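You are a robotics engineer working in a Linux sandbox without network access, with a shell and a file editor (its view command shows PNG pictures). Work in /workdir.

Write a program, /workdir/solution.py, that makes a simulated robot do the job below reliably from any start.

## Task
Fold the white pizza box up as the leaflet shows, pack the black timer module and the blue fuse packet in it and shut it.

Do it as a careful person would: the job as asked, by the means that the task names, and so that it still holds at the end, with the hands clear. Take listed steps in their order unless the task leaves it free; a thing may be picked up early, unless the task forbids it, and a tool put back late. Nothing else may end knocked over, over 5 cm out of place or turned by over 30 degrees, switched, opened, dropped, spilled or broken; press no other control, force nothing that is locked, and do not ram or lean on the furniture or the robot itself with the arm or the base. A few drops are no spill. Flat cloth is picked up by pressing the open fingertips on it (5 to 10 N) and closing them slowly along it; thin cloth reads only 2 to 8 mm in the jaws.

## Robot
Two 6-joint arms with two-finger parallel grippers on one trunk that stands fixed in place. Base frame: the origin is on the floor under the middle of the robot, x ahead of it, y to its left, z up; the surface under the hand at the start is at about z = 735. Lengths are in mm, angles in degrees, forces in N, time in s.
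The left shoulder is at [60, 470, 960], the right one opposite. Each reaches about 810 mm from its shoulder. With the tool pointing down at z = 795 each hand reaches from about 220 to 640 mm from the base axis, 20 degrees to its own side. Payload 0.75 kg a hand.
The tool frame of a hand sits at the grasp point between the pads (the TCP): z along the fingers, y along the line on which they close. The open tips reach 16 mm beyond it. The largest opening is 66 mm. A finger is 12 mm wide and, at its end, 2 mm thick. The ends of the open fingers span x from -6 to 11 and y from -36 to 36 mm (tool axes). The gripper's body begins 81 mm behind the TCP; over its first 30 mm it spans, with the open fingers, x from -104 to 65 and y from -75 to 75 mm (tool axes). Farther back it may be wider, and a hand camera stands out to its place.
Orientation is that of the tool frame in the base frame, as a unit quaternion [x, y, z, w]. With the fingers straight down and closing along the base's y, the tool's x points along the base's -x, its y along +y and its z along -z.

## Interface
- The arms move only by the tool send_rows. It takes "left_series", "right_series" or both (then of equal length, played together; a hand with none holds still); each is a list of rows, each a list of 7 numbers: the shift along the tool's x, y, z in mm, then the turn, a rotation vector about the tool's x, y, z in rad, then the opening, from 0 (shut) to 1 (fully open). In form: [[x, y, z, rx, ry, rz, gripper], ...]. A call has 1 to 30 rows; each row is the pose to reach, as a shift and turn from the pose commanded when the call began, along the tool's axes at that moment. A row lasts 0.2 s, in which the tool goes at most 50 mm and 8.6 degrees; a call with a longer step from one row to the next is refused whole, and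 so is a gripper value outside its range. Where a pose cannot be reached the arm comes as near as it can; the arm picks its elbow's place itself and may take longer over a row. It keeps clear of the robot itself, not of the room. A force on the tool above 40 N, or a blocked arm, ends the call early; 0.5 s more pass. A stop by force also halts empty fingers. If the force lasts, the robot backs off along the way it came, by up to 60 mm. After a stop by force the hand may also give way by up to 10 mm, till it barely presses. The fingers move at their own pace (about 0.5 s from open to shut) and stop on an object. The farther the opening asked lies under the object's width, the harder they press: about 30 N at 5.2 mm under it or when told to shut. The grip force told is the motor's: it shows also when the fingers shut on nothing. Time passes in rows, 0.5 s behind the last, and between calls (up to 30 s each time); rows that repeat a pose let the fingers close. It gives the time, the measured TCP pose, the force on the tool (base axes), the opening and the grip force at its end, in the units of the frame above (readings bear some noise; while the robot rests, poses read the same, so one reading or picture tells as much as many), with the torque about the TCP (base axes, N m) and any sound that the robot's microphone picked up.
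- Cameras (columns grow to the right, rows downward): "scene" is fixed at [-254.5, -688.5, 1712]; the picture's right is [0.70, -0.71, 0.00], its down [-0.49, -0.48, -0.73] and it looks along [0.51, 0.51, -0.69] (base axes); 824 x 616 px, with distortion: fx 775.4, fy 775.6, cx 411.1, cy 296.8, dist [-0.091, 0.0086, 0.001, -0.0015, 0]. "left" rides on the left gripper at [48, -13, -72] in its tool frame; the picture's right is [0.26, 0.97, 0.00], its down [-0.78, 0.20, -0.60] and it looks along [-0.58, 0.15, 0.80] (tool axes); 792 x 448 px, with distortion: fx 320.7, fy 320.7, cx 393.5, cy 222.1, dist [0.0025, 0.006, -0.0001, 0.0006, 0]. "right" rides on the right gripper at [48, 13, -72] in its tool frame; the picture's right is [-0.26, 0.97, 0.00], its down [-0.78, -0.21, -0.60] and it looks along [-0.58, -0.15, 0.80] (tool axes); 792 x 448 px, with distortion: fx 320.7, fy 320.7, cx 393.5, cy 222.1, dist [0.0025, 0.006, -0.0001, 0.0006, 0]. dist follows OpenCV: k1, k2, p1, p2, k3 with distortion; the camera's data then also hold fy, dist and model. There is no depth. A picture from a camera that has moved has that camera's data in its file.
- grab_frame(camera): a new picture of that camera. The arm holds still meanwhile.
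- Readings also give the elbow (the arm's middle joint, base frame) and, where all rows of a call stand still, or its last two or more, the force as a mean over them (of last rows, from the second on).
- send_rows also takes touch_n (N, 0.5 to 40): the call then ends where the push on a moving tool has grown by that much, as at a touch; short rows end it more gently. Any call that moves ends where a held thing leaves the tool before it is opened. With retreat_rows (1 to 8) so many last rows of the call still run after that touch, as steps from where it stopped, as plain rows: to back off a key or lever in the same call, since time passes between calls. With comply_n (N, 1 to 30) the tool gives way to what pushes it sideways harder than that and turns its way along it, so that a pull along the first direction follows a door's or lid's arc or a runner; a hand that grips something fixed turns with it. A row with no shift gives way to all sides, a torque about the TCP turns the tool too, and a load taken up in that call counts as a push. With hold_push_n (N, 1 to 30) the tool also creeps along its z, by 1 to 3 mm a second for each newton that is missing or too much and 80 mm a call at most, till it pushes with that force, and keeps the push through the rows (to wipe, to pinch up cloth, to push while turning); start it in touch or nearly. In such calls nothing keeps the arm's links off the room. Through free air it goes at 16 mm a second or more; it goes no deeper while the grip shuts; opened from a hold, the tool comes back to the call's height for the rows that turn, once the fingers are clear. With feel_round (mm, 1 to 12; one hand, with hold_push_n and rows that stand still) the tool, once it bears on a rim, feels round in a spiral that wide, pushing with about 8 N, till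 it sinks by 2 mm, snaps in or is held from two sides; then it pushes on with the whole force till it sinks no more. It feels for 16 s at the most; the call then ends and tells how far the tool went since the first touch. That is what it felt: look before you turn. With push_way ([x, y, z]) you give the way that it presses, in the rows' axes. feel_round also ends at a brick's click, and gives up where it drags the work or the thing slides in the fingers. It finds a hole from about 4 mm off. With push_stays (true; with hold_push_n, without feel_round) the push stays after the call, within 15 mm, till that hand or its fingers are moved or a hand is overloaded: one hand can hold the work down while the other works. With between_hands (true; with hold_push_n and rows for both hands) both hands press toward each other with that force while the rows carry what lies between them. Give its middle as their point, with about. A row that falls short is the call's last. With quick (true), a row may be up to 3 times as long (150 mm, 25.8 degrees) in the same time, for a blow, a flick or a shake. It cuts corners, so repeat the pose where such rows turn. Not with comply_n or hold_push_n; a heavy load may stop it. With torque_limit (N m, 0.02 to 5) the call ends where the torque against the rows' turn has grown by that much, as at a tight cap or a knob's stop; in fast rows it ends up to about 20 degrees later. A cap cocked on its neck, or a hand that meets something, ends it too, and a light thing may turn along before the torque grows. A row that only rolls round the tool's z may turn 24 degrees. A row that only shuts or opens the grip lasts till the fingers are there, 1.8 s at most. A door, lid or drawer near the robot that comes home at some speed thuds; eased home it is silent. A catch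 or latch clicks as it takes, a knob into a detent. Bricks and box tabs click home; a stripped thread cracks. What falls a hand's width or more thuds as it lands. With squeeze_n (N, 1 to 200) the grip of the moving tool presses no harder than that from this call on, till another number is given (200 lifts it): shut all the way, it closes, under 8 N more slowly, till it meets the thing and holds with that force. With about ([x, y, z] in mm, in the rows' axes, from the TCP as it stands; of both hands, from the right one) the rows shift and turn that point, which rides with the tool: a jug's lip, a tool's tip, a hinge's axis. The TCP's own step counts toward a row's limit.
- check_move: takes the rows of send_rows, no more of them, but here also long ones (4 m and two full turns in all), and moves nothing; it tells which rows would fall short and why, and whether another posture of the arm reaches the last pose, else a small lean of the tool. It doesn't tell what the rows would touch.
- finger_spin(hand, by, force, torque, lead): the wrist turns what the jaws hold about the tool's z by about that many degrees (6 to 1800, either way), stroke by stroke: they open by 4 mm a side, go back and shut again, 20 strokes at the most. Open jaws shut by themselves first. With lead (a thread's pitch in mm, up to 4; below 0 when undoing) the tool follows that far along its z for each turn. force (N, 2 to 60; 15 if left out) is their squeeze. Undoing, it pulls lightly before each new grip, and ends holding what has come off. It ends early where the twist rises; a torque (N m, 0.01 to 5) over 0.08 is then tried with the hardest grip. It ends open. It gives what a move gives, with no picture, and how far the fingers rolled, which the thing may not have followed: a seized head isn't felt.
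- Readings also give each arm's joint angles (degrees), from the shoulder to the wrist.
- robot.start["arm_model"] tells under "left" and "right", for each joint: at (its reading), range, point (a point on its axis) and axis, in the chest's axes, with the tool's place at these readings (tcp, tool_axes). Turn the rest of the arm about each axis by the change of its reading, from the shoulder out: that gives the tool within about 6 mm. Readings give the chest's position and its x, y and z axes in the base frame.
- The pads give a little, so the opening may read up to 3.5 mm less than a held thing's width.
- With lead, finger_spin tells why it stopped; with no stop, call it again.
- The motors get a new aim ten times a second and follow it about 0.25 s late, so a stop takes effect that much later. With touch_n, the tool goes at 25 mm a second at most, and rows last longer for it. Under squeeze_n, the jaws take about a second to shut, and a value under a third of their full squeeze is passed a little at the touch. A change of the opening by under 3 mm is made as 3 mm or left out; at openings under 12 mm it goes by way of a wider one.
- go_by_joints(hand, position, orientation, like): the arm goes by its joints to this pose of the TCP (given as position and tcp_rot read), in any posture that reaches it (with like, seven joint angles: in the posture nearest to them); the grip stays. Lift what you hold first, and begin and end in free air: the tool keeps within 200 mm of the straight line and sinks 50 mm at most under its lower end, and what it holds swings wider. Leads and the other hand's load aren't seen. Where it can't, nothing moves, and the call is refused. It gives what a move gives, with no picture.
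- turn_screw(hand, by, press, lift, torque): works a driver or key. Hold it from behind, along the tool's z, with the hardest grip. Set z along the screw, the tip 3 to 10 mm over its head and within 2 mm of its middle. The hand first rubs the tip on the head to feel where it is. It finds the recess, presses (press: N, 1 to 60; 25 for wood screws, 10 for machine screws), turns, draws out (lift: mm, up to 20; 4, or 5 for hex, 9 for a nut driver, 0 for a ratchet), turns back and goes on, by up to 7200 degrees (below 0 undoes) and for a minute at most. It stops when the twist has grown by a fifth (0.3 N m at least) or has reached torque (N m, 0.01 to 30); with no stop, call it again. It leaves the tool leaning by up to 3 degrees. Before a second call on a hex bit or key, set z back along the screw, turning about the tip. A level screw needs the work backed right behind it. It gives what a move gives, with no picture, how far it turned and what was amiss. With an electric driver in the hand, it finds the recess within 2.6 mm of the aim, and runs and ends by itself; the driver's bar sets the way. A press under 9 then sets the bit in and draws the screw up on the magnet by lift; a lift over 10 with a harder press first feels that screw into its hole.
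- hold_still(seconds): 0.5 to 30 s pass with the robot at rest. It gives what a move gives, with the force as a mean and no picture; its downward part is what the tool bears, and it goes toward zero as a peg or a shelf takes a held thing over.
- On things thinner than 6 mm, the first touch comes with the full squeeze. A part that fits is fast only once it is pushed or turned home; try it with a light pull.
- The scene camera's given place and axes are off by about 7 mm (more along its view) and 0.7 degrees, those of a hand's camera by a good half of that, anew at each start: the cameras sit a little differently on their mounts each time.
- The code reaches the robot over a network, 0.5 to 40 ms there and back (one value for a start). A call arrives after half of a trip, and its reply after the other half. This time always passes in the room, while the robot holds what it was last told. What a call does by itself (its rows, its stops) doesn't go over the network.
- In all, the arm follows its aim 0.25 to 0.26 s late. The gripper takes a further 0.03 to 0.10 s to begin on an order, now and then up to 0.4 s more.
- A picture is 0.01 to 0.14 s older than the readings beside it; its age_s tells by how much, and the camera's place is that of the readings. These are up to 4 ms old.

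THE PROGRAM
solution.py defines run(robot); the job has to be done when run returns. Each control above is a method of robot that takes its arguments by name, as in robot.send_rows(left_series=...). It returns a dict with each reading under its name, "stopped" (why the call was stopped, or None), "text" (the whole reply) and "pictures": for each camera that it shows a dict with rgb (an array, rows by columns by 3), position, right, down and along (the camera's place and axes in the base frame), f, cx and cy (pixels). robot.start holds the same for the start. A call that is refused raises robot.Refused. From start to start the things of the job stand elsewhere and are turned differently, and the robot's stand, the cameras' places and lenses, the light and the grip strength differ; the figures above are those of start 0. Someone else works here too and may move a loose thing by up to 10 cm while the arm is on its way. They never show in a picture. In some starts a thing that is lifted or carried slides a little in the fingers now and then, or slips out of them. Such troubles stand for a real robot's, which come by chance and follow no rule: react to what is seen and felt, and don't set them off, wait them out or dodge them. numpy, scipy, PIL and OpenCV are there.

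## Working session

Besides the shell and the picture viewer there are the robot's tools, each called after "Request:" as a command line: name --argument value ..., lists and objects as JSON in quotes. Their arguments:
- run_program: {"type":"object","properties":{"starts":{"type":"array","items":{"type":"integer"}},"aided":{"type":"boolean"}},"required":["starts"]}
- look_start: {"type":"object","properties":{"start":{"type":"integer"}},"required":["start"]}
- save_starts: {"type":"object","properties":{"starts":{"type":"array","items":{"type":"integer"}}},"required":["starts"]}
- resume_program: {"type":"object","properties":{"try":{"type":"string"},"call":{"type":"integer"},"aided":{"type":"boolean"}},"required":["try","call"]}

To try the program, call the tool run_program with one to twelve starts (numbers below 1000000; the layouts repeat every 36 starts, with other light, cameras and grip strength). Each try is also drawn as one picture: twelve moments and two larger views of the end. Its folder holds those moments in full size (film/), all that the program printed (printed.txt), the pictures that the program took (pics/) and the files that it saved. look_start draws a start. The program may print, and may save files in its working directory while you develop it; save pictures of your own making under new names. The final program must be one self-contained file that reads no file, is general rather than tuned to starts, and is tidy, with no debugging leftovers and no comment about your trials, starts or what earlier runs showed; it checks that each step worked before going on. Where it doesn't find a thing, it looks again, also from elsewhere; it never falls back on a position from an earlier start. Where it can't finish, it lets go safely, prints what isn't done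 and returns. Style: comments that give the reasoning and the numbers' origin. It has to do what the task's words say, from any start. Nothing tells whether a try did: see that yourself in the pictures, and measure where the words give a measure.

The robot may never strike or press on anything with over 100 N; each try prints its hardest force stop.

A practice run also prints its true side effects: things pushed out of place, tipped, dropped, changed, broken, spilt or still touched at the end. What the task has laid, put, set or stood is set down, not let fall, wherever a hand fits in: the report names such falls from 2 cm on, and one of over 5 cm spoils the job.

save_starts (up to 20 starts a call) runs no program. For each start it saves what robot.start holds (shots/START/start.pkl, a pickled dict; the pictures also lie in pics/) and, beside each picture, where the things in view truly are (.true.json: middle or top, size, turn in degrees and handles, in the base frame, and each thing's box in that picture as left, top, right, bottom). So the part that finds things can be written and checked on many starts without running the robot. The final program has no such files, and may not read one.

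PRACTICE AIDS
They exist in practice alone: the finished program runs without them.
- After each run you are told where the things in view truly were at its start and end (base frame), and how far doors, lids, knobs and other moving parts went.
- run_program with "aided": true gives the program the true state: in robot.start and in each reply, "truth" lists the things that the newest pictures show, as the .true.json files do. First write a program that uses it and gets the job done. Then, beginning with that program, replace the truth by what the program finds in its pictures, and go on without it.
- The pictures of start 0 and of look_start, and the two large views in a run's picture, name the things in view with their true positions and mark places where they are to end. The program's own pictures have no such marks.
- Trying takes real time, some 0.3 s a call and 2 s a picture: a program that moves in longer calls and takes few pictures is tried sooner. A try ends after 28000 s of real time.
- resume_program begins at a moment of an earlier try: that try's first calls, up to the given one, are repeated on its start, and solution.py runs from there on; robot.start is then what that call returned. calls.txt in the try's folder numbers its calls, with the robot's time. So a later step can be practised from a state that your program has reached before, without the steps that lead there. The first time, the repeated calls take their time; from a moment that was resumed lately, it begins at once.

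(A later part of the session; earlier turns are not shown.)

```bash
cd /workdir && ls && wc -l src/*.py && cat mk.sh
```

```text
__pycache__
ana.py
cam.py
dry.py
exp.py
fit0.py
fit1.py
fit2.py
fit3.py
geo0.py
gv.py
idk.py
idk2.py
idk3.py
idk4.py
kin.py
lg.sh
lib.py
lib0.py
log.txt
mk.sh
mont.py
pics
py
rec.pkl
rec.py
res.py
runs
shots
sl.sh
solution.py
src
src_041
src_044
src_048
start0
sum.py
tmp
top.py
true_poses.npy
    81 src/a_math.py
   354 src/b_arm.py
   114 src/c_box.py
   243 src/d_vision.py
   336 src/e_room.py
   145 src/f_plan.py
   633 src/g_steps.py
    98 src/j_job.py
    97 src/z_debug.py
  2101 total
#!/bin/bash
cd /workdir; cat src/[a-y]_*.py src/z_debug.py ${1:-exp.py} > solution.py; python3 -m py_compile solution.py
```

```bash
cd /workdir && cat src/a_math.py src/b_arm.py src/c_box.py
```

```text
"""Fold the pizza box as the leaflet shows, pack the timer and the fuse packet, and shut it.

The hand cameras are first calibrated, together with the arms, on the flat blank. From then on the
program repeats one cycle: look, fit a hinged model of the box to the pictures, take the first step
of the leaflet that is still missing, slide the box to where both arms reach it, and do that step.
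Lengths are in mm, angles in degrees, forces in N. The box's own axes are u (across), v (from the
front wall toward the lid) and h (up from the table).
"""
import re
from itertools import product

import cv2
import numpy as np
from scipy.ndimage import distance_transform_edt, map_coordinates, maximum_filter1d
from scipy.optimize import least_squares
from scipy.sparse import coo_matrix
from scipy.sparse.csgraph import dijkstra
from scipy.spatial.distance import cdist
from scipy.spatial.transform import Rotation

X, Y, Z = np.eye(3)
TABLE = 735.
norm = np.linalg.norm


class Trouble(Exception):
    """A move or a look did not go as planned."""


def unit(v):
    return v / norm(v, axis=-1, keepdims=True)


def sind(a):
    return np.sin(np.radians(a))


def cosd(a):
    return np.cos(np.radians(a))


def atand(y, x):
    return np.degrees(np.arctan2(y, x))


def wrap(a):
    return (a + 180) % 360 - 180


def rmat(degrees):
    """Matrix of a rotation vector given in degrees."""
    return Rotation.from_rotvec(np.radians(degrees)).as_matrix()


def rvec(R):
    return np.degrees(Rotation.from_matrix(R).as_rotvec())


def Ry(a):
    return rmat(np.multiply.outer(a, Y))


def Rz(a):
    return rmat(np.multiply.outer(a, Z))


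def frame(z, y):
    """Tool axes with the fingers along z that close as nearly along y as they can."""
    z = unit(z)
    y = unit(y - z * (y @ z))
    return np.column_stack([np.cross(y, z), y, z])


def leaning(way, tilt, y):
    """Tool axes with the fingers pointing down and, by `tilt`, along the level direction `way`."""
    return frame(way * sind(tilt) - Z * cosd(tilt), y)


def steps(start, end, size):
    """Evenly spaced values after `start` up to `end`, no more than `size` apart."""
    return np.linspace(start, end, int(abs(end - start) / size) + 2)[1:]


# ---------------------------------------------------------------- the arms
# Link lengths and joint ranges are those of robot.start["arm_model"]; its third joint is fixed.
SHOULDER = {'left': np.array([60., 470, 960]), 'right': np.array([60., -470, 960])}
SIGN = {'left': -1, 'right': 1}
UPPER_ARM, FOREARM, HAND = np.array([59.5, 0, 300]), 300., 200.
LIMITS = np.array([[-170, -100, 6, -170, 0, -170], [170, 68, 174, 170, 120, 170]])
REACH = 588.    # shoulder to wrist; nearer to the full 605 the arm can no longer press
# The hand cameras' places and axes in the tool frame, as the pictures' own data give them.
MOUNT = {'left': (np.array([48.15, -12.8, -72.4]), rmat([-31.17, -24.01, 72.39])),
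         'right': (np.array([48.2, 12.83, -73.5]), rmat([-25.67, -33.43, 100.87]))}
GIVE = np.array([.8, .25, .3, 1., .8, 3.])    # degrees that each joint yields per N m
OPEN = 66.
AMPLE = 25.    # more room than this is no better


def finger(side, width=OPEN):
    """Middle of the end of a finger's inner face, in the tool frame."""
    return np.array([3.25, side * width / 2, 15.9])


TIP = finger(0)


def low_corner(R):
    """Where the shut fingertips, 10 by 3 mm at their end, touch a level surface."""
    corners = TIP + np.array([[x, y, 0] for x in (-5, 5) for y in (-1.5, 1.5)])
    height = corners @ R[2]
    return corners[height < height.min() + .2].mean(0)


def chain(hand, q):
    """Tool position and axes for six joint angles, and each joint's axis and a point on it."""
    s, shoulder = SIGN[hand], SHOULDER[hand]
    waist, lift, bend, roll, pitch, spin = rmat(np.array([s * Z, Y, Y, s * Z, Y, s * Z]) * q[:, None])
    elbow = shoulder + waist @ lift @ UPPER_ARM
    fore = waist @ lift @ bend
    wrist = elbow + FOREARM * fore[:, 2]
    R = fore @ roll @ pitch @ spin
    axes = np.array([s * Z, waist[:, 1], waist[:, 1], s * fore[:, 2], (fore @ roll)[:, 1], s * R[:, 2]])
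    return wrist + HAND * R[:, 2], R, axes, np.array([shoulder, shoulder, elbow, wrist, wrist, wrist])


def solve(hand, p, R):
    """Elbow-up joint angles for any array of tool poses, and the reach that each needs."""
    d = p - HAND * R[..., 2] - SHOULDER[hand]
    reach, upper, kink = norm(d, axis=-1), norm(UPPER_ARM), atand(UPPER_ARM[0], UPPER_ARM[2])
    span = np.clip(reach, 50, upper + FOREARM - .5)
    waist = atand(d[..., 1], d[..., 0])
    lift = atand(np.hypot(d[..., 0], d[..., 1]), d[..., 2]) - kink
    lift -= np.degrees(np.arccos((upper ** 2 + span ** 2 - FOREARM ** 2) / (2 * upper * span)))
    bend = 180 + kink - np.degrees(np.arccos((upper ** 2 + FOREARM ** 2 - span ** 2) / (2 * upper * FOREARM)))
    cw, sw, cp, sp = (f(a)[..., None] for a in (waist, lift + bend) for f in (cosd, sind))
    out = cw * R[..., 0, :] + sw * R[..., 1, :]
    mx, my, mz = cp * out - sp * R[..., 2, :], cw * R[..., 1, :] - sw * R[..., 0, :], sp * out + cp * R[..., 2, :]
    roll, spin = atand(my[..., 2], mx[..., 2]), atand(mz[..., 1], -mz[..., 0])
    pitch = np.degrees(np.arccos(np.clip(mz[..., 2], -1, 1)))
    s = SIGN[hand]
    return np.stack([s * waist, lift, bend, s * roll, pitch, s * spin], -1), reach


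def joint_room(hand, p, R):
    """How far, in mm or degrees, each of an array of strokes stays inside reach and joint ranges,
    less a little for a wrist that has to turn far."""
    q, reach = solve(hand, p, R)
    q = np.unwrap(q, period=360, axis=-2)
    room = np.minimum(REACH - reach, np.minimum(q - LIMITS[0], LIMITS[1] - q).min(-1) - 8).min(-1)
    return np.minimum(room, AMPLE) - (np.abs(q[..., 3]) / 20 + np.abs(q[..., 5]) / 50).mean(-1)


# Balls (x, y, z, radius; tool frame) that cover the gripper's rail, motor, camera and wrist,
# and one finger, whose y counts from its inner face.
BODY = np.array([(x, y, -93, 20) for x in (-17, 17) for y in (-58, -29, 0, 29, 58)] + [
    (-82, 0, -120, 30), (-45, 0, -130, 22), (50, 0, -77, 22), (0, 0, -130, 30), (0, 0, -168, 32), (0, 0, -200, 36)], float)
FINGER = np.array([(0, 12, -55, 24), (1, 6, -28, 16), (2, 3, -8, 11)], float)


def hand_balls(p, R, width):
    fingers = FINGER + [0, width / 2, 0, 0]
    balls = np.vstack([BODY, fingers, fingers * [1, -1, 1, 1]])
    balls[:, :3] = p + balls[:, :3] @ R.T
    return balls


def gaps(A, B):
    """Least distance between each of the sets of balls A and each of the sets B."""
    a, b = A.reshape(-1, 4), B.reshape(-1, 4)
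    return (cdist(a[:, :3], b[:, :3]) - a[:, 3:] - b[:, 3]).reshape(*A.shape[:2], *B.shape[:2]).min((1, 3), initial=99)


class Pose:
    """Put the tool's point `at` on `point`, with these axes and this opening, and push with `load`."""

    def __init__(self, point, R, at=TIP, width=0., load=np.zeros(3)):
        self.point, self.R, self.at, self.width, self.load = point, R, at, width, load
        self.p = point - R @ at

    def but(self, shift=0., **changes):
        given = dict(point=self.point + shift, R=self.R, at=self.at, width=self.width, load=self.load)
        return Pose(**{**given, **changes})

    def slack(self, shift=0., **changes):
        return self.but(shift, load=np.zeros(3), **changes)

    def balls(self):
        return hand_balls(self.p, self.R, self.width)


class Arm:
    """One arm, commanded in true poses.

    The readings are off by fixed errors, held in `cal`: six joint offsets, the camera mount's shift
    and turn, and the shoulder's shift and tilt.
    """

    def __init__(self, bot, hand):
        self.bot, self.hand, self.cal = bot, hand, np.zeros(17)
        self.forget()

    def read(self, name):
        return np.array(self.bot.reply[f'{self.hand}_{name}'], float)

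    @property
    def q(self):
        return np.delete(self.read('joint angles'), 2)

    @property
    def width(self):
        return float(self.read('grip_width'))

    def tool(self, q=None, cal=None):
        """True position and axes of the tool at these joint readings."""
        q, cal = self.q if q is None else q, self.cal if cal is None else cal
        p, R = chain(self.hand, q + cal[:6])[:2]
        tilt, shoulder = rmat([*cal[15:], 0]), SHOULDER[self.hand]
        return shoulder + cal[12:15] + tilt @ (p - shoulder), tilt @ R

    def camera(self, q=None, cal=None):
        cal = self.cal if cal is None else cal
        (p, R), (place, axes) = self.tool(q, cal), MOUNT[self.hand]
        return p + R @ (place + cal[6:9]), R @ rmat(cal[9:12]) @ axes

    def balls(self, poses):
        """For each pose, balls that cover the hand and the front half of the forearm."""
        out = []
        for pose in poses:
            elbow, wrist = chain(self.hand, self.joints_for(pose))[3][2:4]
            out.append(np.vstack([pose.balls(), [[*(wrist + (elbow - wrist) * t), 36] for t in (.15, .3, .45)]]))
        return np.array(out)

    def point(self, at=TIP):
        p, R = self.tool()
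        return p + R @ at

    def joints_for(self, pose, like=None):
        tilt, shoulder = rmat([*self.cal[15:], 0]), SHOULDER[self.hand]
        q = solve(self.hand, shoulder + tilt.T @ (pose.p - self.cal[12:15] - shoulder), tilt.T @ pose.R)[0] - self.cal[:6]
        if like is None:
            return q
        wrists = like + wrap(np.array([q, q * [1, 1, 1, 1, -1, 1] + [0, 0, 0, 180, -2 * self.cal[4], 180]]) - like)
        return wrists[np.abs(wrists - like).sum(1).argmin()]

    def aim(self, q, pose):
        """Joint aims that bring the soft arm to q under its weight and load, and each joint's friction lag.

        The factors are degrees per metre of lever, fitted to the readings of moves through free air.
        """
        p, R, axes, points = chain(self.hand, q)

        def lever(x):
            return np.cross(axes, (x - points) / 1000)
        elbow, wrist, hand = (-lever(x)[:, 2] for x in (points[2], points[3], points[3] + R @ [-25, 0, 100]))
        sag = elbow * [0, 1.44, 0, 0, 0, 0] + wrist * [0, -.2, 1.05, 0, 0, 0] + hand * [0, 2, 1, 6.2, 3.3, 0]
        lag = np.array([.25, .18 + 1.15 * abs(hand[1]), .5, .16, .18, .33])
        return q - sag + GIVE * (lever(p + R @ pose.at) @ pose.load), lag

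    def forget(self):
        """Take the arm's present pose as its goal."""
        self.goal = Pose(self.point(), self.tool()[1], TIP, self.width)
        self.last_aim = self.aim(self.q, self.goal)[0]
        self.heading, self.trim = np.zeros(6), np.zeros(6)
        self.sent = chain(self.hand, self.last_aim)[:2]

    def commands(self, poses):
        """The poses to command, in the frame of the readings; each joint is led by its friction lag."""
        out, q = [(*self.sent, self.goal.width)], self.q
        for pose in poses:
            q = self.joints_for(pose, q)
            aim, lag = self.aim(q, pose)
            self.heading = np.clip(self.heading + (aim - self.last_aim) / .08, -1, 1)
            self.last_aim, self.goal = aim, pose
            out.append((*chain(self.hand, aim + lag * self.heading + self.trim)[:2], pose.width))
        return out

    def rows(self, commands):
        (p0, R0), self.sent = self.sent, commands[-1][:2]
        return [[*(R0.T @ (p - p0)).tolist(), *np.radians(rvec(R0.T @ R)).tolist(), float(np.clip(width / OPEN, 0, 1))]
                for p, R, width in commands]

    def settle(self):
        """Nudge the joints that friction has left short, till the point is within 1 mm of its goal."""
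        for _ in range(3):
            if norm(self.point(self.goal.at) - self.goal.point) < 1:
                return
            error = self.joints_for(self.goal, self.q) - self.q
            off = np.abs(error) > .09
            self.trim += np.where(off & (np.sign(error) * self.heading > .9), np.clip(error, -.5, .5), 0)
            self.heading = np.where(off, np.sign(error), self.heading)
            Path(self).wait(1).play()


class Path(list):
    """Poses for one arm, one for each row of 0.2 s."""

    def __init__(self, arm):
        super().__init__()
        self.arm = arm

    @property
    def end(self):
        return self[-1] if self else self.arm.goal

    def through(self, poses):
        self.extend(poses)
        return self

    def wait(self, rows):
        return self.through([self.end] * rows)

    def to(self, pose, rows=None):
        """Straight to a pose, by default at 25 mm and 5.5 degrees a row."""
        start = self.end
        a, turn = start.p + start.R @ pose.at, rvec(start.R.T @ pose.R)
        rows = rows or 1 + int(max(norm(pose.point - a) / 25, norm(turn) / 5.5))
        return self.through(Pose(a + (pose.point - a) * t, start.R @ rmat(turn * t), pose.at, pose.width,
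                                 start.load + (pose.load - start.load) * t) for t in np.arange(1, rows + 1) / rows)

    def by(self, shift, rows=None, **changes):
        return self.to(self.end.slack(shift, **changes), rows)

    def relax(self):
        return self.by(0, 2)

    def over(self, pose, height):
        """Up to `height`, across by the joints, and down. The wrist turns at the end of the way that is
        nearer to the arm's own side, where it has room."""
        arm = self.arm
        arm.trim[:] = 0
        a, b = (x.slack(Z * max(0, TABLE + height - (x.p + x.R @ TIP)[2])) for x in (self.end, pose))
        if a.p[2] > self.end.p[2] + 1:
            self.to(a)
        q0, q1 = arm.joints_for(a, arm.q), arm.joints_for(b)
        early = (a.p[1] - b.p[1]) * SIGN[arm.hand] < 0
        rows = 1 + int(max(norm(b.p - a.p) / 36, np.abs(q1 - q0)[3:].max() / 5.5))
        for t in np.arange(1, rows + 1) / rows:
            wrist = min(1, t / .75) if early else max(0, (t - .25) / .75)
            p, R = arm.tool(q0 + (q1 - q0) * np.repeat([t, wrist], 3))
            self.append(Pose(p + Z * max(0, a.p[2] + (b.p[2] - a.p[2]) * t - p[2]), R, np.zeros(3), pose.width))
        return self.to(pose.slack())

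    def play(self, *others, **options):
        self.arm.bot.play([path for path in (self, *others) if path], **options)


class Bot:
    ROWS = 30    # the most that one call takes

    def __init__(self, robot):
        self.robot, self.reply, self.heard, self.laden = robot, dict(robot.start), '', False
        self.arms = self.left, self.right = Arm(self, 'left'), Arm(self, 'right')
        self.restate()

    def other(self, arm):
        return self.right if arm is self.left else self.left

    def call(self, control, **arguments):
        try:
            reply = getattr(self.robot, control)(**arguments)
        except self.robot.Refused as refusal:
            raise Trouble(f'{control} was refused: {refusal}')
        self.reply.update(reply)
        self.heard += str(reply.get('heard', ''))
        return reply

    def hold(self, seconds):
        self.call('hold_still', seconds=seconds)

    def restate(self):
        """Rows count from the commanded pose, which is unknown at the start and after a stop, so set it anew."""
        for arm in self.arms:
            try:
                self.call('go_by_joints', hand=arm.hand, position=arm.sent[0].tolist(),
                          orientation=Rotation.from_matrix(arm.sent[1]).as_quat().tolist(),
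                          like=np.insert(arm.q, 2, 0).tolist())
            except Trouble:
                arm.sent = arm.read('position'), Rotation.from_quat(arm.read('tcp_rot')).as_matrix()

    def spacing(self, paths):
        """Distance between the arms for each pose of the left one and each of the right one."""
        own = {path.arm: path for path in paths}
        return gaps(*(arm.balls([arm.goal, *own.get(arm, ())]) for arm in self.arms))

    def travel(self, goals, height):
        """Take arms to their goals. The robot's own check lets the hands touch, so where they would pass
        within 20 mm one of them waits, or both go round by their own sides."""
        options = []
        for wide in (0, 60, 130):
            paths = [Path(arm) for arm in self.arms]
            for arm, path in zip(self.arms, paths):
                if arm in goals and wide:
                    side, lift = -SIGN[arm.hand] * wide * Y, max(0, TABLE + height - path.end.point[2])
                    path.by(Z * lift).by(side).over(goals[arm].slack(side + Z * max(0, TABLE + height - goals[arm].point[2])), height)
                if arm in goals:
                    path.over(goals[arm], height)
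            spacing, rows = self.spacing(paths), np.arange(sum(map(len, paths)) + 1)
            for waits in ((0, 0), (7, 0), (0, 7), (len(paths[1]), 0), (0, len(paths[0]))):
                least = spacing[tuple(np.clip(rows - wait, 0, len(path)) for wait, path in zip(waits, paths))].min()
                options.append((least, [Path(path.arm).wait(wait).through(path).wait(1) for wait, path in zip(waits, paths) if path]))
                if least > min(20, spacing[0, 0] - 1, spacing[-1, -1] - 1):
                    return self.play(options[-1][1])
        self.play(max(options, key=lambda option: option[0])[1])

    def play(self, paths, **options):
        """Play paths together, with rows split where they would exceed the robot's 50 mm or 8.6 degrees."""
        length, spacing = max(map(len, paths), default=0), self.spacing(paths)
        if spacing[tuple(np.minimum(np.arange(length + 1), n - 1) for n in spacing.shape)].min() < min(4, spacing[0, 0] - 1):
            raise Trouble('the arms would touch')
        coarse = {path.arm: path.arm.commands(path.wait(length - len(path))) for path in paths}
        fine = {arm: [] for arm in coarse}
        for i in range(length):
            moves = {arm: (c[i + 1][0] - c[i][0], rvec(c[i][1].T @ c[i + 1][1])) for arm, c in coarse.items()}
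            parts = 1 + int(max(max(norm(shift) / 46, norm(turn) / 8) for shift, turn in moves.values()))
            for arm, (shift, turn) in moves.items():
                (p, R, _), width = coarse[arm][i], coarse[arm][i + 1][2]
                fine[arm] += [(p + shift * t, R @ rmat(turn * t), width) for t in np.arange(1, parts + 1) / parts]
        done, length = 0, max(map(len, fine.values()), default=0)
        while done < length:
            series = {f'{arm.hand}_series': arm.rows(commands[done:done + self.ROWS]) for arm, commands in fine.items()}
            reply = self.call('send_rows', **series, **options)
            faults = [text for key, text in reply.items() if 'out of reach' in key or key == 'stopped' and text]
            if not faults:
                done += self.ROWS
            elif len(faults) == 1 and 'left the tool' in faults[0] and not self.laden:
                # Card that slides off a finger stops the call too; whatever matters is checked by the caller.
                done += min(int(re.search(r'row (\d+)', faults[0])[1]), length - done)
                for arm, commands in fine.items():
                    arm.sent = commands[done - 1][:2]
                self.restate()
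            else:
                for arm in self.arms:
                    arm.forget()
                self.restate()
                raise Trouble(faults[0])


# ---------------------------------------------------------------- the box
def both_halves(points):
    return points + [(-u, v) for u, v in points[::-1]]


# The flat blank in (u, v), measured in close pictures. For each panel: the panel that it hangs on,
# the middle of that crease, the direction from the crease to the free edge, and the outline.
CARD = 3.
PANELS = {
    'base': (None, (0, 0), (0, 0), both_halves([(91.5, -61.5), (91.5, 61.5)])),
    'front': ('base', (0, -61.5), (0, -1), both_halves([(92.8, -104.5), (92.8, -61.5)])),
    'top': ('front', (0, -104.5), (0, -1), both_halves([(88.9, -111.3), (88.9, -104.5)])),
    'inner': ('top', (0, -111.3), (0, -1), both_halves(
        [(33, -152.3), (34, -155.3), (67, -155.3), (68, -152.3), (85.4, -152.3), (88.5, -111.3)])),
    'back': ('base', (0, 61.5), (0, 1), both_halves([(91.45, 61.5), (91.45, 104.7)])),
    'lid': ('back', (0, 104.7), (0, 1), both_halves([(87.9, 104.7), (87.9, 217.7)])),
    'flap': ('lid', (0, 217.7), (0, 1), both_halves([(82.3, 217.7), (70.8, 252.2)]))}
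PANELS.update({
    name + tag: (parent, (s * crease[0], crease[1]), (s * way[0], way[1]), [(s * u, v) for u, v in outline][::s])
    for s, tag in ((-1, '-'), (1, '+')) for name, parent, crease, way, outline in (
        ('side', 'base', (91.5, 0), (1, 0), [(91.5, -58.4), (134.3, -58.4), (134.3, 58.4), (91.5, 58.4)]),
        ('front ear', 'side' + tag, (113.3, -58.2), (0, -1),
         [(94.5, -114.1), (122.3, -114.1), (132.2, -94), (132.2, -58.2), (94.5, -58.2)]),
        ('back ear', 'side' + tag, (113.3, 58.2), (0, 1),
         [(94.5, 58.2), (132.3, 58.2), (132.3, 88.5), (122.5, 108.4), (94.5, 108.4)]),
        ('wing', 'lid', (86.9, 173), (1, 0),
         [(86.9, 110.3), (94, 111.5), (100.6, 116.2), (109.3, 126.3), (116.3, 137.9), (121.9, 149.5),
          (121.9, 197.3), (86.9, 211.2)]))})
SLOTS = [[(u, -52.8), (u + 36.6, -52.8), (u + 36.6, -57.45), (u, -57.45)] for u in (-68.5, 31.9)]
NAMES = list(PANELS)
PARENT = [NAMES.index(parent) if parent else -1 for parent, *_ in PANELS.values()]
CREASE = np.array([[*panel[1], 0.] for panel in PANELS.values()])
AXIS = np.array([[way[1], -way[0], 0.] for _, _, way, _ in PANELS.values()])
WALL = 46.    # height of the rolled front wall
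ROLLED = {'front': 89., 'top': 81., 'inner': 98.}    # its creases once the tabs are in the slots


def family(i):
    """A panel and all those that it hangs on."""
    return [i] + family(PARENT[i]) if i >= 0 else []


CARRIES = np.array([[j in family(i) for i in range(len(NAMES))] for j in range(len(NAMES))])


def covers(name, point, margin=0.):
    return cv2.pointPolygonTest(np.float32(PANELS[name][3]), (float(point[0]), float(point[1])), True) > -margin


def panel_points():
    """Points about 10 mm apart all over the card, and the panel of each."""
    found = []
    for i, name in enumerate(NAMES):
        low, high = np.min(PANELS[name][3], 0), np.max(PANELS[name][3], 0)
        grid = product(*(np.linspace(a, b, int((b - a) / 11) + 2) for a, b in zip(low, high)))
        found += [(u, v, 0, i) for u, v in grid if covers(name, (u, v), 2)]
    return np.array(found)[:, :3], np.array(found)[:, 3].astype(int)


POINTS, POINT_PANEL = panel_points()


class Box:
    """Where the base lies (x, y, yaw) and how far each crease is folded."""

    def __init__(self, place=(0, 0, 0), angles=()):
        self.place = np.array(place, float)
        self.angle = {**dict.fromkeys(NAMES, 0.), **dict(angles)}
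        self.R, self.origin = Rz(self.place[2]), np.array([*self.place[:2], 0])
        self.U, self.V = self.R.T[:2]

    def but(self, angles=(), place=None):
        return Box(self.place if place is None else place, {**self.angle, **dict(angles)})

    def at(self, u, v, h=0.):
        return self.origin + self.R @ [u, v, TABLE + h]

    def local(self, point):
        return (point - self.at(0, 0)) @ self.R

    def placed(self, pose):
        """A pose worked out for a box at the origin, carried over to this one."""
        return pose.but(point=self.origin + self.R @ pose.point, R=self.R @ pose.R, load=self.R @ pose.load)

    def frames(self):
        """For every panel the turn and shift that take (u, v, 0) of the blank to its middle plane."""
        R, t = rmat(AXIS * np.array([self.angle[name] for name in NAMES])[:, None]), np.zeros((len(NAMES), 3))
        R[0], t[0] = self.R, self.at(0, 0, CARD / 2)
        for i, parent in list(enumerate(PARENT))[1:]:
            R[i] = R[parent] @ R[i]
            t[i] = t[parent] + (R[parent] - R[i]) @ CREASE[i]
        return R, t

    def on(self, name, u, v, side=0):
        """A point of a panel, on its inner face (side 1) or outer face (-1), and the panel's axes."""
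        R, t = (part[NAMES.index(name)] for part in self.frames())
        return t + R @ [u, v, side * CARD / 2], R

    def crease(self, name):
        """Middle of a crease, the way its panel points when unfolded, and the panel's depth."""
        parent, crease, way, outline = PANELS[name]
        point, R = self.on(parent, *crease)
        return point, R @ [*way, 0], ((np.array(outline) - crease) @ way).max()

    def points(self):
        R, t = self.frames()
        return t[POINT_PANEL] + np.einsum('nij,nj->ni', R[POINT_PANEL], POINTS)

    def standing(self):
        """Small balls that cover whatever stands up from the table."""
        points = self.points()
        return np.insert(points[points[:, 2] > TABLE + 8], 3, 3., axis=1)
```

```bash
cd /workdir && cat src/d_vision.py
```

```text
# ---------------------------------------------------------------- seeing the box
class View:
    """A picture, with the camera's position p and axes R (right, down, along)."""

    def __init__(self, picture, p=None, R=None):
        self.picture, self.rgb = picture, np.float32(picture['rgb'])
        self.p = np.array(picture['position'], float) if p is None else p
        self.R = np.column_stack([picture[axis] for axis in ('right', 'down', 'along')]) if R is None else R
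        grey = cv2.GaussianBlur(self.rgb.mean(2), (0, 0), .6)
        self.white = max(np.percentile(grey, 98), 150)
        # Logarithms, so that an edge counts the same in shadow. Brown cut edges are darkest in blue.
        self.bright, self.blue = np.log(grey + 8), np.log(cv2.GaussianBlur(self.rgb[..., 2], (0, 0), .6) + 8)
        # The robot is black and, unlike a cut edge or a slot, broad.
        robot = cv2.morphologyEx(np.uint8(grey < .3 * self.white), cv2.MORPH_OPEN, np.ones((9, 9), np.uint8))
        self.clear = 1 - cv2.dilate(robot, np.ones((11, 11), np.uint8))

    def project(self, points):
        x, y, depth = np.moveaxis((points - self.p) @ self.R, -1, 0)
        x, y = (np.clip(c / np.maximum(depth, 1), -1.6, 1.6) for c in (x, y))
        (k1, k2, p1, p2, k3), r2, lens = self.picture['dist'], x * x + y * y, self.picture
        radial = 1 + r2 * (k1 + r2 * (k2 + r2 * k3))
        return np.stack([lens['f'] * (x * radial + 2 * p1 * x * y + p2 * (r2 + 2 * x * x)) + lens['cx'],
                         lens['fy'] * (y * radial + 2 * p2 * x * y + p1 * (r2 + 2 * y * y)) + lens['cy']], -1)

    def sees(self, pixels):
        return sample(self.clear, pixels, 0, 'constant') > 0


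def sample(image, pixels, order=1, mode='nearest'):
    return map_coordinates(image, [pixels[..., 1], pixels[..., 0]], order=order, mode=mode)


def outline_points():
    """Points 6 mm apart along all outlines: panel, (u, v, 0), outward direction, and the panel whose
    crease runs there (-1 on a cut edge)."""
    found = []
    for i, ring in [*enumerate(panel[3] for panel in PANELS.values()), *((0, slot) for slot in SLOTS)]:
        joined = [j for j in range(len(NAMES)) if i == PARENT[j] or j == PARENT[i]] if ring not in SLOTS else []
        for a, b in zip(np.array(ring), np.roll(ring, -1, 0)):
            out, count = unit(np.array([b[1] - a[1], a[0] - b[0]])), int(norm(b - a) / 6)
            for point in (a + (b - a) * (k + .5) / count for k in range(count)):
                crease = max((max(i, j) for j in joined if covers(NAMES[j], point + out)), default=-1)
                found.append((i, *point, 0, *out, 0, crease))
    found = np.array(found)
    return found[:, 0].astype(int), found[:, 1:4], found[:, 4:7], found[:, 7].astype(int)


EDGE_PANEL, EDGE_POINT, EDGE_OUT, EDGE_CREASE = outline_points()
CORNER = np.array([-140, -160])    # (u, v) of the first cell of the 1 mm masks of the panels
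MASKS = np.array([cv2.fillPoly(np.zeros((420, 281), np.uint8), [np.int32(np.round(panel[3] - CORNER))], 1)
                  for panel in PANELS.values()], bool)


def card_on_ray(eye, points, R, t):
    """For every panel and point: how far behind the point the line of sight meets that panel (nan: nowhere)."""
    eyes, rays = np.einsum('pi,pij->pj', eye - t, R), unit(points - eye) @ R
    far = -eyes[:, 2:] / np.where(np.abs(rays[..., 2]) < 1e-6, 1e-6, rays[..., 2])
    cell = np.clip(eyes[:, None, :2] + far[..., None] * rays[..., :2] - CORNER + .5, 0, [280, 419]).astype(int)
    met = MASKS[np.arange(len(R))[:, None], cell[..., 1], cell[..., 0]]
    return np.where(met, far - norm(points - eye, axis=1), np.nan)


class Edges:
    """The edges that a view should show of a box, and how the picture answers across each of them.

    A face that looks up is lit, so its border is a step from bright to darker. Of a steep panel the
    cut edge itself is seen, as a dark line.
    """

    def __init__(self, view, box, reach, panels=None):
        pick = np.arange(len(EDGE_PANEL)) if panels is None else np.flatnonzero(panels[EDGE_PANEL])
        (R, t), panel, crease = box.frames(), EDGE_PANEL[pick], EDGE_CREASE[pick]
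        middle = t[panel] + np.einsum('nij,nj->ni', R[panel], EDGE_POINT[pick])
        out, inner, eye = np.einsum('nij,nj->ni', R[panel], EDGE_OUT[pick]), R[panel, :, 2], unit(view.p - middle)
        facing, cut = (eye * inner).sum(1), (eye * out).sum(1)
        face = inner * np.sign(facing)[:, None]
        step = (face[:, 2] > .45) & (np.abs(facing) > .3)
        points = middle + face * step[:, None] * CARD / 2
        ridge = (facing < 0) & (face[:, 2] > .8) & (np.array([box.angle[name] for name in NAMES])[crease] > 60)
        points += out * (crease >= 0)[:, None] * CARD / 2
        other = np.arange(len(NAMES))[:, None] != panel
        ahead, beyond = (np.where(other, card_on_ray(view.p, points + out * d, R, t), np.nan) for d in (-1, 3.5))
        pixel, scale = view.project(points), view.picture['f'] / norm(view.p - points, axis=1)
        along = view.project(points + np.cross(inner, out)) - pixel
        good = view.sees(pixel) & (norm(along, axis=1) > .4 * scale) & ~(ahead < -3).any(0) & ~(beyond < -5).any(0)
        good &= np.where(crease >= 0, ridge, np.where(step, np.isnan(beyond).all(0) | (cut > .6), cut > .4))
        self.view, self.panel, self.points = view, panel[good], points[good]
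        self.pixel, along, step = pixel[good], along[good], step[good]
        across = unit(along[:, ::-1] * [1, -1])
        across *= np.sign(((view.project(self.points + out[good]) - self.pixel) * across).sum(1))[:, None]
        # Pixels that an edge moves across itself for each mm that its point moves along x, y and z.
        self.gain = np.column_stack([((view.project(self.points + d) - self.pixel) * across).sum(1) for d in (X, Y, Z)])
        self.across, self.offsets = across, np.arange(-reach, reach + .1, .5)
        line = self.pixel[:, None] + across[:, None] * self.offsets[:, None]
        half = np.where(step, 1.1, cut[good] * scale[good] * CARD / 2 + 1.3)[:, None, None] * across[:, None]

        def profile(image, rows, side):
            """Averaged over 6 mm of edge, about the pitch of the flutes that show in a cut."""
            return sum(sample(image, (line + side * half + along[:, None] * d)[rows]) for d in (-2.2, 0, 2.2)) / 3
        contrast = np.zeros(line.shape[:2])
        contrast[step] = profile(view.bright, step, -1) - profile(view.bright, step, 1)
        before, centre, after = (profile(view.blue, ~step, side) for side in (-1, 0, 1))
        contrast[~step] = .7 * np.minimum(before, after) + .15 * (before + after) - centre
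        self.answer = np.maximum(contrast, 0) / (np.abs(contrast) + .2) * view.sees(line)

    def peaks(self):
        """Strength and exact offset of the local maxima of the answers."""
        a, b, c = self.answer[:, :-2], self.answer[:, 1:-1], self.answer[:, 2:]
        strength = np.where((b > a) & (b >= c), np.maximum(b - .2, 0), 0)
        return strength, self.offsets[1:-1] + np.clip(.25 * (c - a) / np.maximum(2 * b - a - c, 1e-6), -.25, .25)

    def confirmed(self):
        """Which edges the picture shows within about a pixel of where they should be."""
        strength, offset = self.peaks()
        return ((strength > .12) & (np.abs(offset) < 1.3)).any(1)

    def by_box(self, box):
        """Pixels that each edge moves per mm or degree of x, y, yaw and each crease."""
        R, t = box.frames()
        axes, hinges = np.einsum('pij,pj->pi', R, AXIS), t + np.einsum('pij,pj->pi', R, CREASE)
        axes[0] = Z
        swing = np.radians(np.cross(axes[:, None], self.points - hinges[:, None]))
        return np.column_stack([self.gain[:, :2], ((swing * self.gain).sum(2) * CARRIES[:, self.panel]).T])

    def by_camera(self):
        return -np.column_stack([self.gain, np.radians(np.cross(self.points - self.view.p, self.gain))])


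def fit_edges(edges, slopes, prior, spread, widths):
    """The change of parameters that lays the edges on nearby peaks, looked for in narrowing windows,
    and its information matrix. `prior` and `spread` are what is expected of that change."""
    strength, offset = (np.vstack(part) for part in zip(*(e.peaks() for e in edges)))
    change, pull = np.zeros(len(prior)), np.diag(1 / np.square(spread))
    for width in np.repeat(widths, 3):
        weight = strength * np.exp(-.5 * ((offset - (slopes @ change)[:, None]) / width) ** 2)
        total = weight.sum(1) + 1e-9
        trust = slopes.T * total / (total + .1) / max(width, 1) ** 2
        information = trust @ slopes + pull
        change = np.linalg.solve(information, trust @ ((weight * offset).sum(1) / total) + pull @ prior)
    return change, information


def search_place(views, box, shift, turn, blur, panels=None):
    """The best place for the box on a grid of shifts and turns, forgiving `blur` pixels."""
    edges = [Edges(view, box, 1.2 * shift + 3 * turn, panels) for view in views]
    answer = maximum_filter1d(np.vstack([e.answer for e in edges]), int(4 * blur) + 1, axis=1)
    slopes = np.vstack([e.by_box(box)[:, :3] for e in edges])
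    shifts = np.arange(-(shift // (1.5 * blur)), shift // (1.5 * blur) + 1) * 1.5 * blur
    grid = np.array(list(product(shifts, shifts, np.linspace(-turn, turn, 2 * int(turn / blur * 1.5) + 1))))
    scores = np.zeros(len(grid))
    for slope, row in zip(slopes, answer):
        scores += np.interp(grid @ slope, edges[0].offsets, row, 0, 0)
    return box.but(place=box.place + grid[scores.argmax()])


def merit(views, box, panels=None):
    """Edges that are where the box has them count for it, missing ones against it."""
    return sum(np.clip(Edges(view, box, 1., panels).answer.max(1) * 5 - 1.2, -1, 1).sum() for view in views)


def search_angles(views, box, name, choices, price=.03):
    """The box with each of several sets of angles, those first that the pictures show best.
    Each degree of change has its price in merit."""
    def score(angles):
        return merit(views, box.but(angles), CARRIES[NAMES.index(name)]) - price * sum(abs(a - box.angle[n]) for n, a in angles.items())
    return [box.but(angles) for angles in sorted(choices, key=score, reverse=True)]


def refine(views, box, spread, widths, place_spread=(20, 20, 10)):
    """Fit place and creases together; `spread` tells how far each crease may be from where it is."""
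    expected = np.array([*box.place, *(box.angle[name] for name in NAMES[1:])])
    state, spread = expected.copy(), [*place_spread, *(spread.get(name, 1.5) for name in NAMES[1:])]
    for window in (widths, (1, .7)):
        edges = [Edges(view, box, 2 * widths[0] + 2) for view in views]
        state += fit_edges(edges, np.vstack([e.by_box(box) for e in edges]), expected - state, spread, window)[0]
        box = Box(state[:3], zip(NAMES[1:], state[3:]))
    return box


def agreement(views, box):
    """For each panel, how many of its edge points the views confirm and how many they should."""
    edges = [Edges(view, box, 2) for view in views]
    panel, confirmed = np.concatenate([e.panel for e in edges]), np.concatenate([e.confirmed() for e in edges])
    return np.bincount(panel, confirmed, len(NAMES)), np.bincount(panel, minlength=len(NAMES))


def locate_camera(view, box, doubt):
    """Move a view's camera, which may be off by `doubt` mm at the box, till the box fits the picture.
    Returns the information matrix of its shift and turn."""
    found = search_place([view], box, doubt, doubt / 9, 1 + doubt / 20)
    view.p, view.R = box.origin + box.R @ found.R.T @ (view.p - found.origin), box.R @ found.R.T @ view.R
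    for widths in ((3 + doubt / 12, 4, 3), (3, 2, 1.4), (1, .7)):
        edges = Edges(view, box, 2 * widths[0] + 2)
        change, information = fit_edges([edges], edges.by_camera(), np.zeros(6), [30] * 3 + [5] * 3, widths)
        view.p, view.R = view.p + change[:3], rmat(change[3:]) @ view.R
    return information


def fit_front(views, box):
    """The front wall's three creases have to be looked for together: latched, or sprung back part way."""
    loose = [dict(zip(ROLLED, (front, *curl))) for curl in ((0, 0), (30, 8), (54, 8), (54, 32), (45, 55)) for front in range(0, 70, 2)]
    boxes = [refine(views, b, dict.fromkeys(ROLLED, 10), (3, 2)) for b in search_angles(views, box, 'front', loose)[:3]]
    return max([box.but({**ROLLED, 'front ear-': 90., 'front ear+': 90.}), *boxes], key=lambda b: merit(views, b))


def fit_creases(views, box, names):
    """Look for these creases over their whole range, and for any other whose panel is not where it was."""
    for price in (.03, .4):
        if 'top' in names:
            box, names = fit_front(views, box), set(names) - set(ROLLED)
        for name in sorted(names, key=NAMES.index):
            angles = np.arange(-10, 93, 2) if name in ('front', 'back', 'lid') else np.arange(-12, 125, 3)
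            box = search_angles(views, box, name, [{name: a} for a in angles], price)[0]
        box = refine(views, box, {**dict.fromkeys(NAMES, 2.5), **dict.fromkeys(names, 6)}, (2.5, 1.6))
        confirmed, expected = agreement(views, box)
        names = {NAMES[j] for i in np.flatnonzero((expected >= 6) & (confirmed < .5 * expected)) for j in family(i)[:-1]}
        if not names:
            break
    return box


def track(views, box, result):
    """The box that the views show, given the last one and the angles that some creases should have now.

    The search spreads out from the last place, since the box may have slipped or been moved.
    """
    shifts = np.array(list(product(range(-110, 111, 55), range(-110, 111, 55), (0, -22, 22))))
    shifts, found = shifts[np.argsort(norm(shifts * [1, 1, 2], axis=1))], []

    def share(candidate):
        confirmed, expected = (n.sum() for n in agreement(views, candidate))
        return confirmed / max(expected, 50)
    for group in (shifts[:1], shifts[1:19], shifts[19:]):
        guesses = [refine(views, search_place(views, box.but(angles, box.place + shift), 36, 13, 2.5), dict.fromkeys(result, 8), (4, 3, 2))
                   for shift in group for angles in ([result, {}] if result else [{}])]
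        for guess in sorted(guesses, key=share, reverse=True)[:2]:
            found.append(fit_creases(views, guess, result))
        if max(map(share, found)) > .75:
            break
    best = max(found, key=lambda candidate: merit(views, candidate))
    return best.but(place=(*best.place[:2], wrap(best.place[2]))) if share(best) > .6 else None
```

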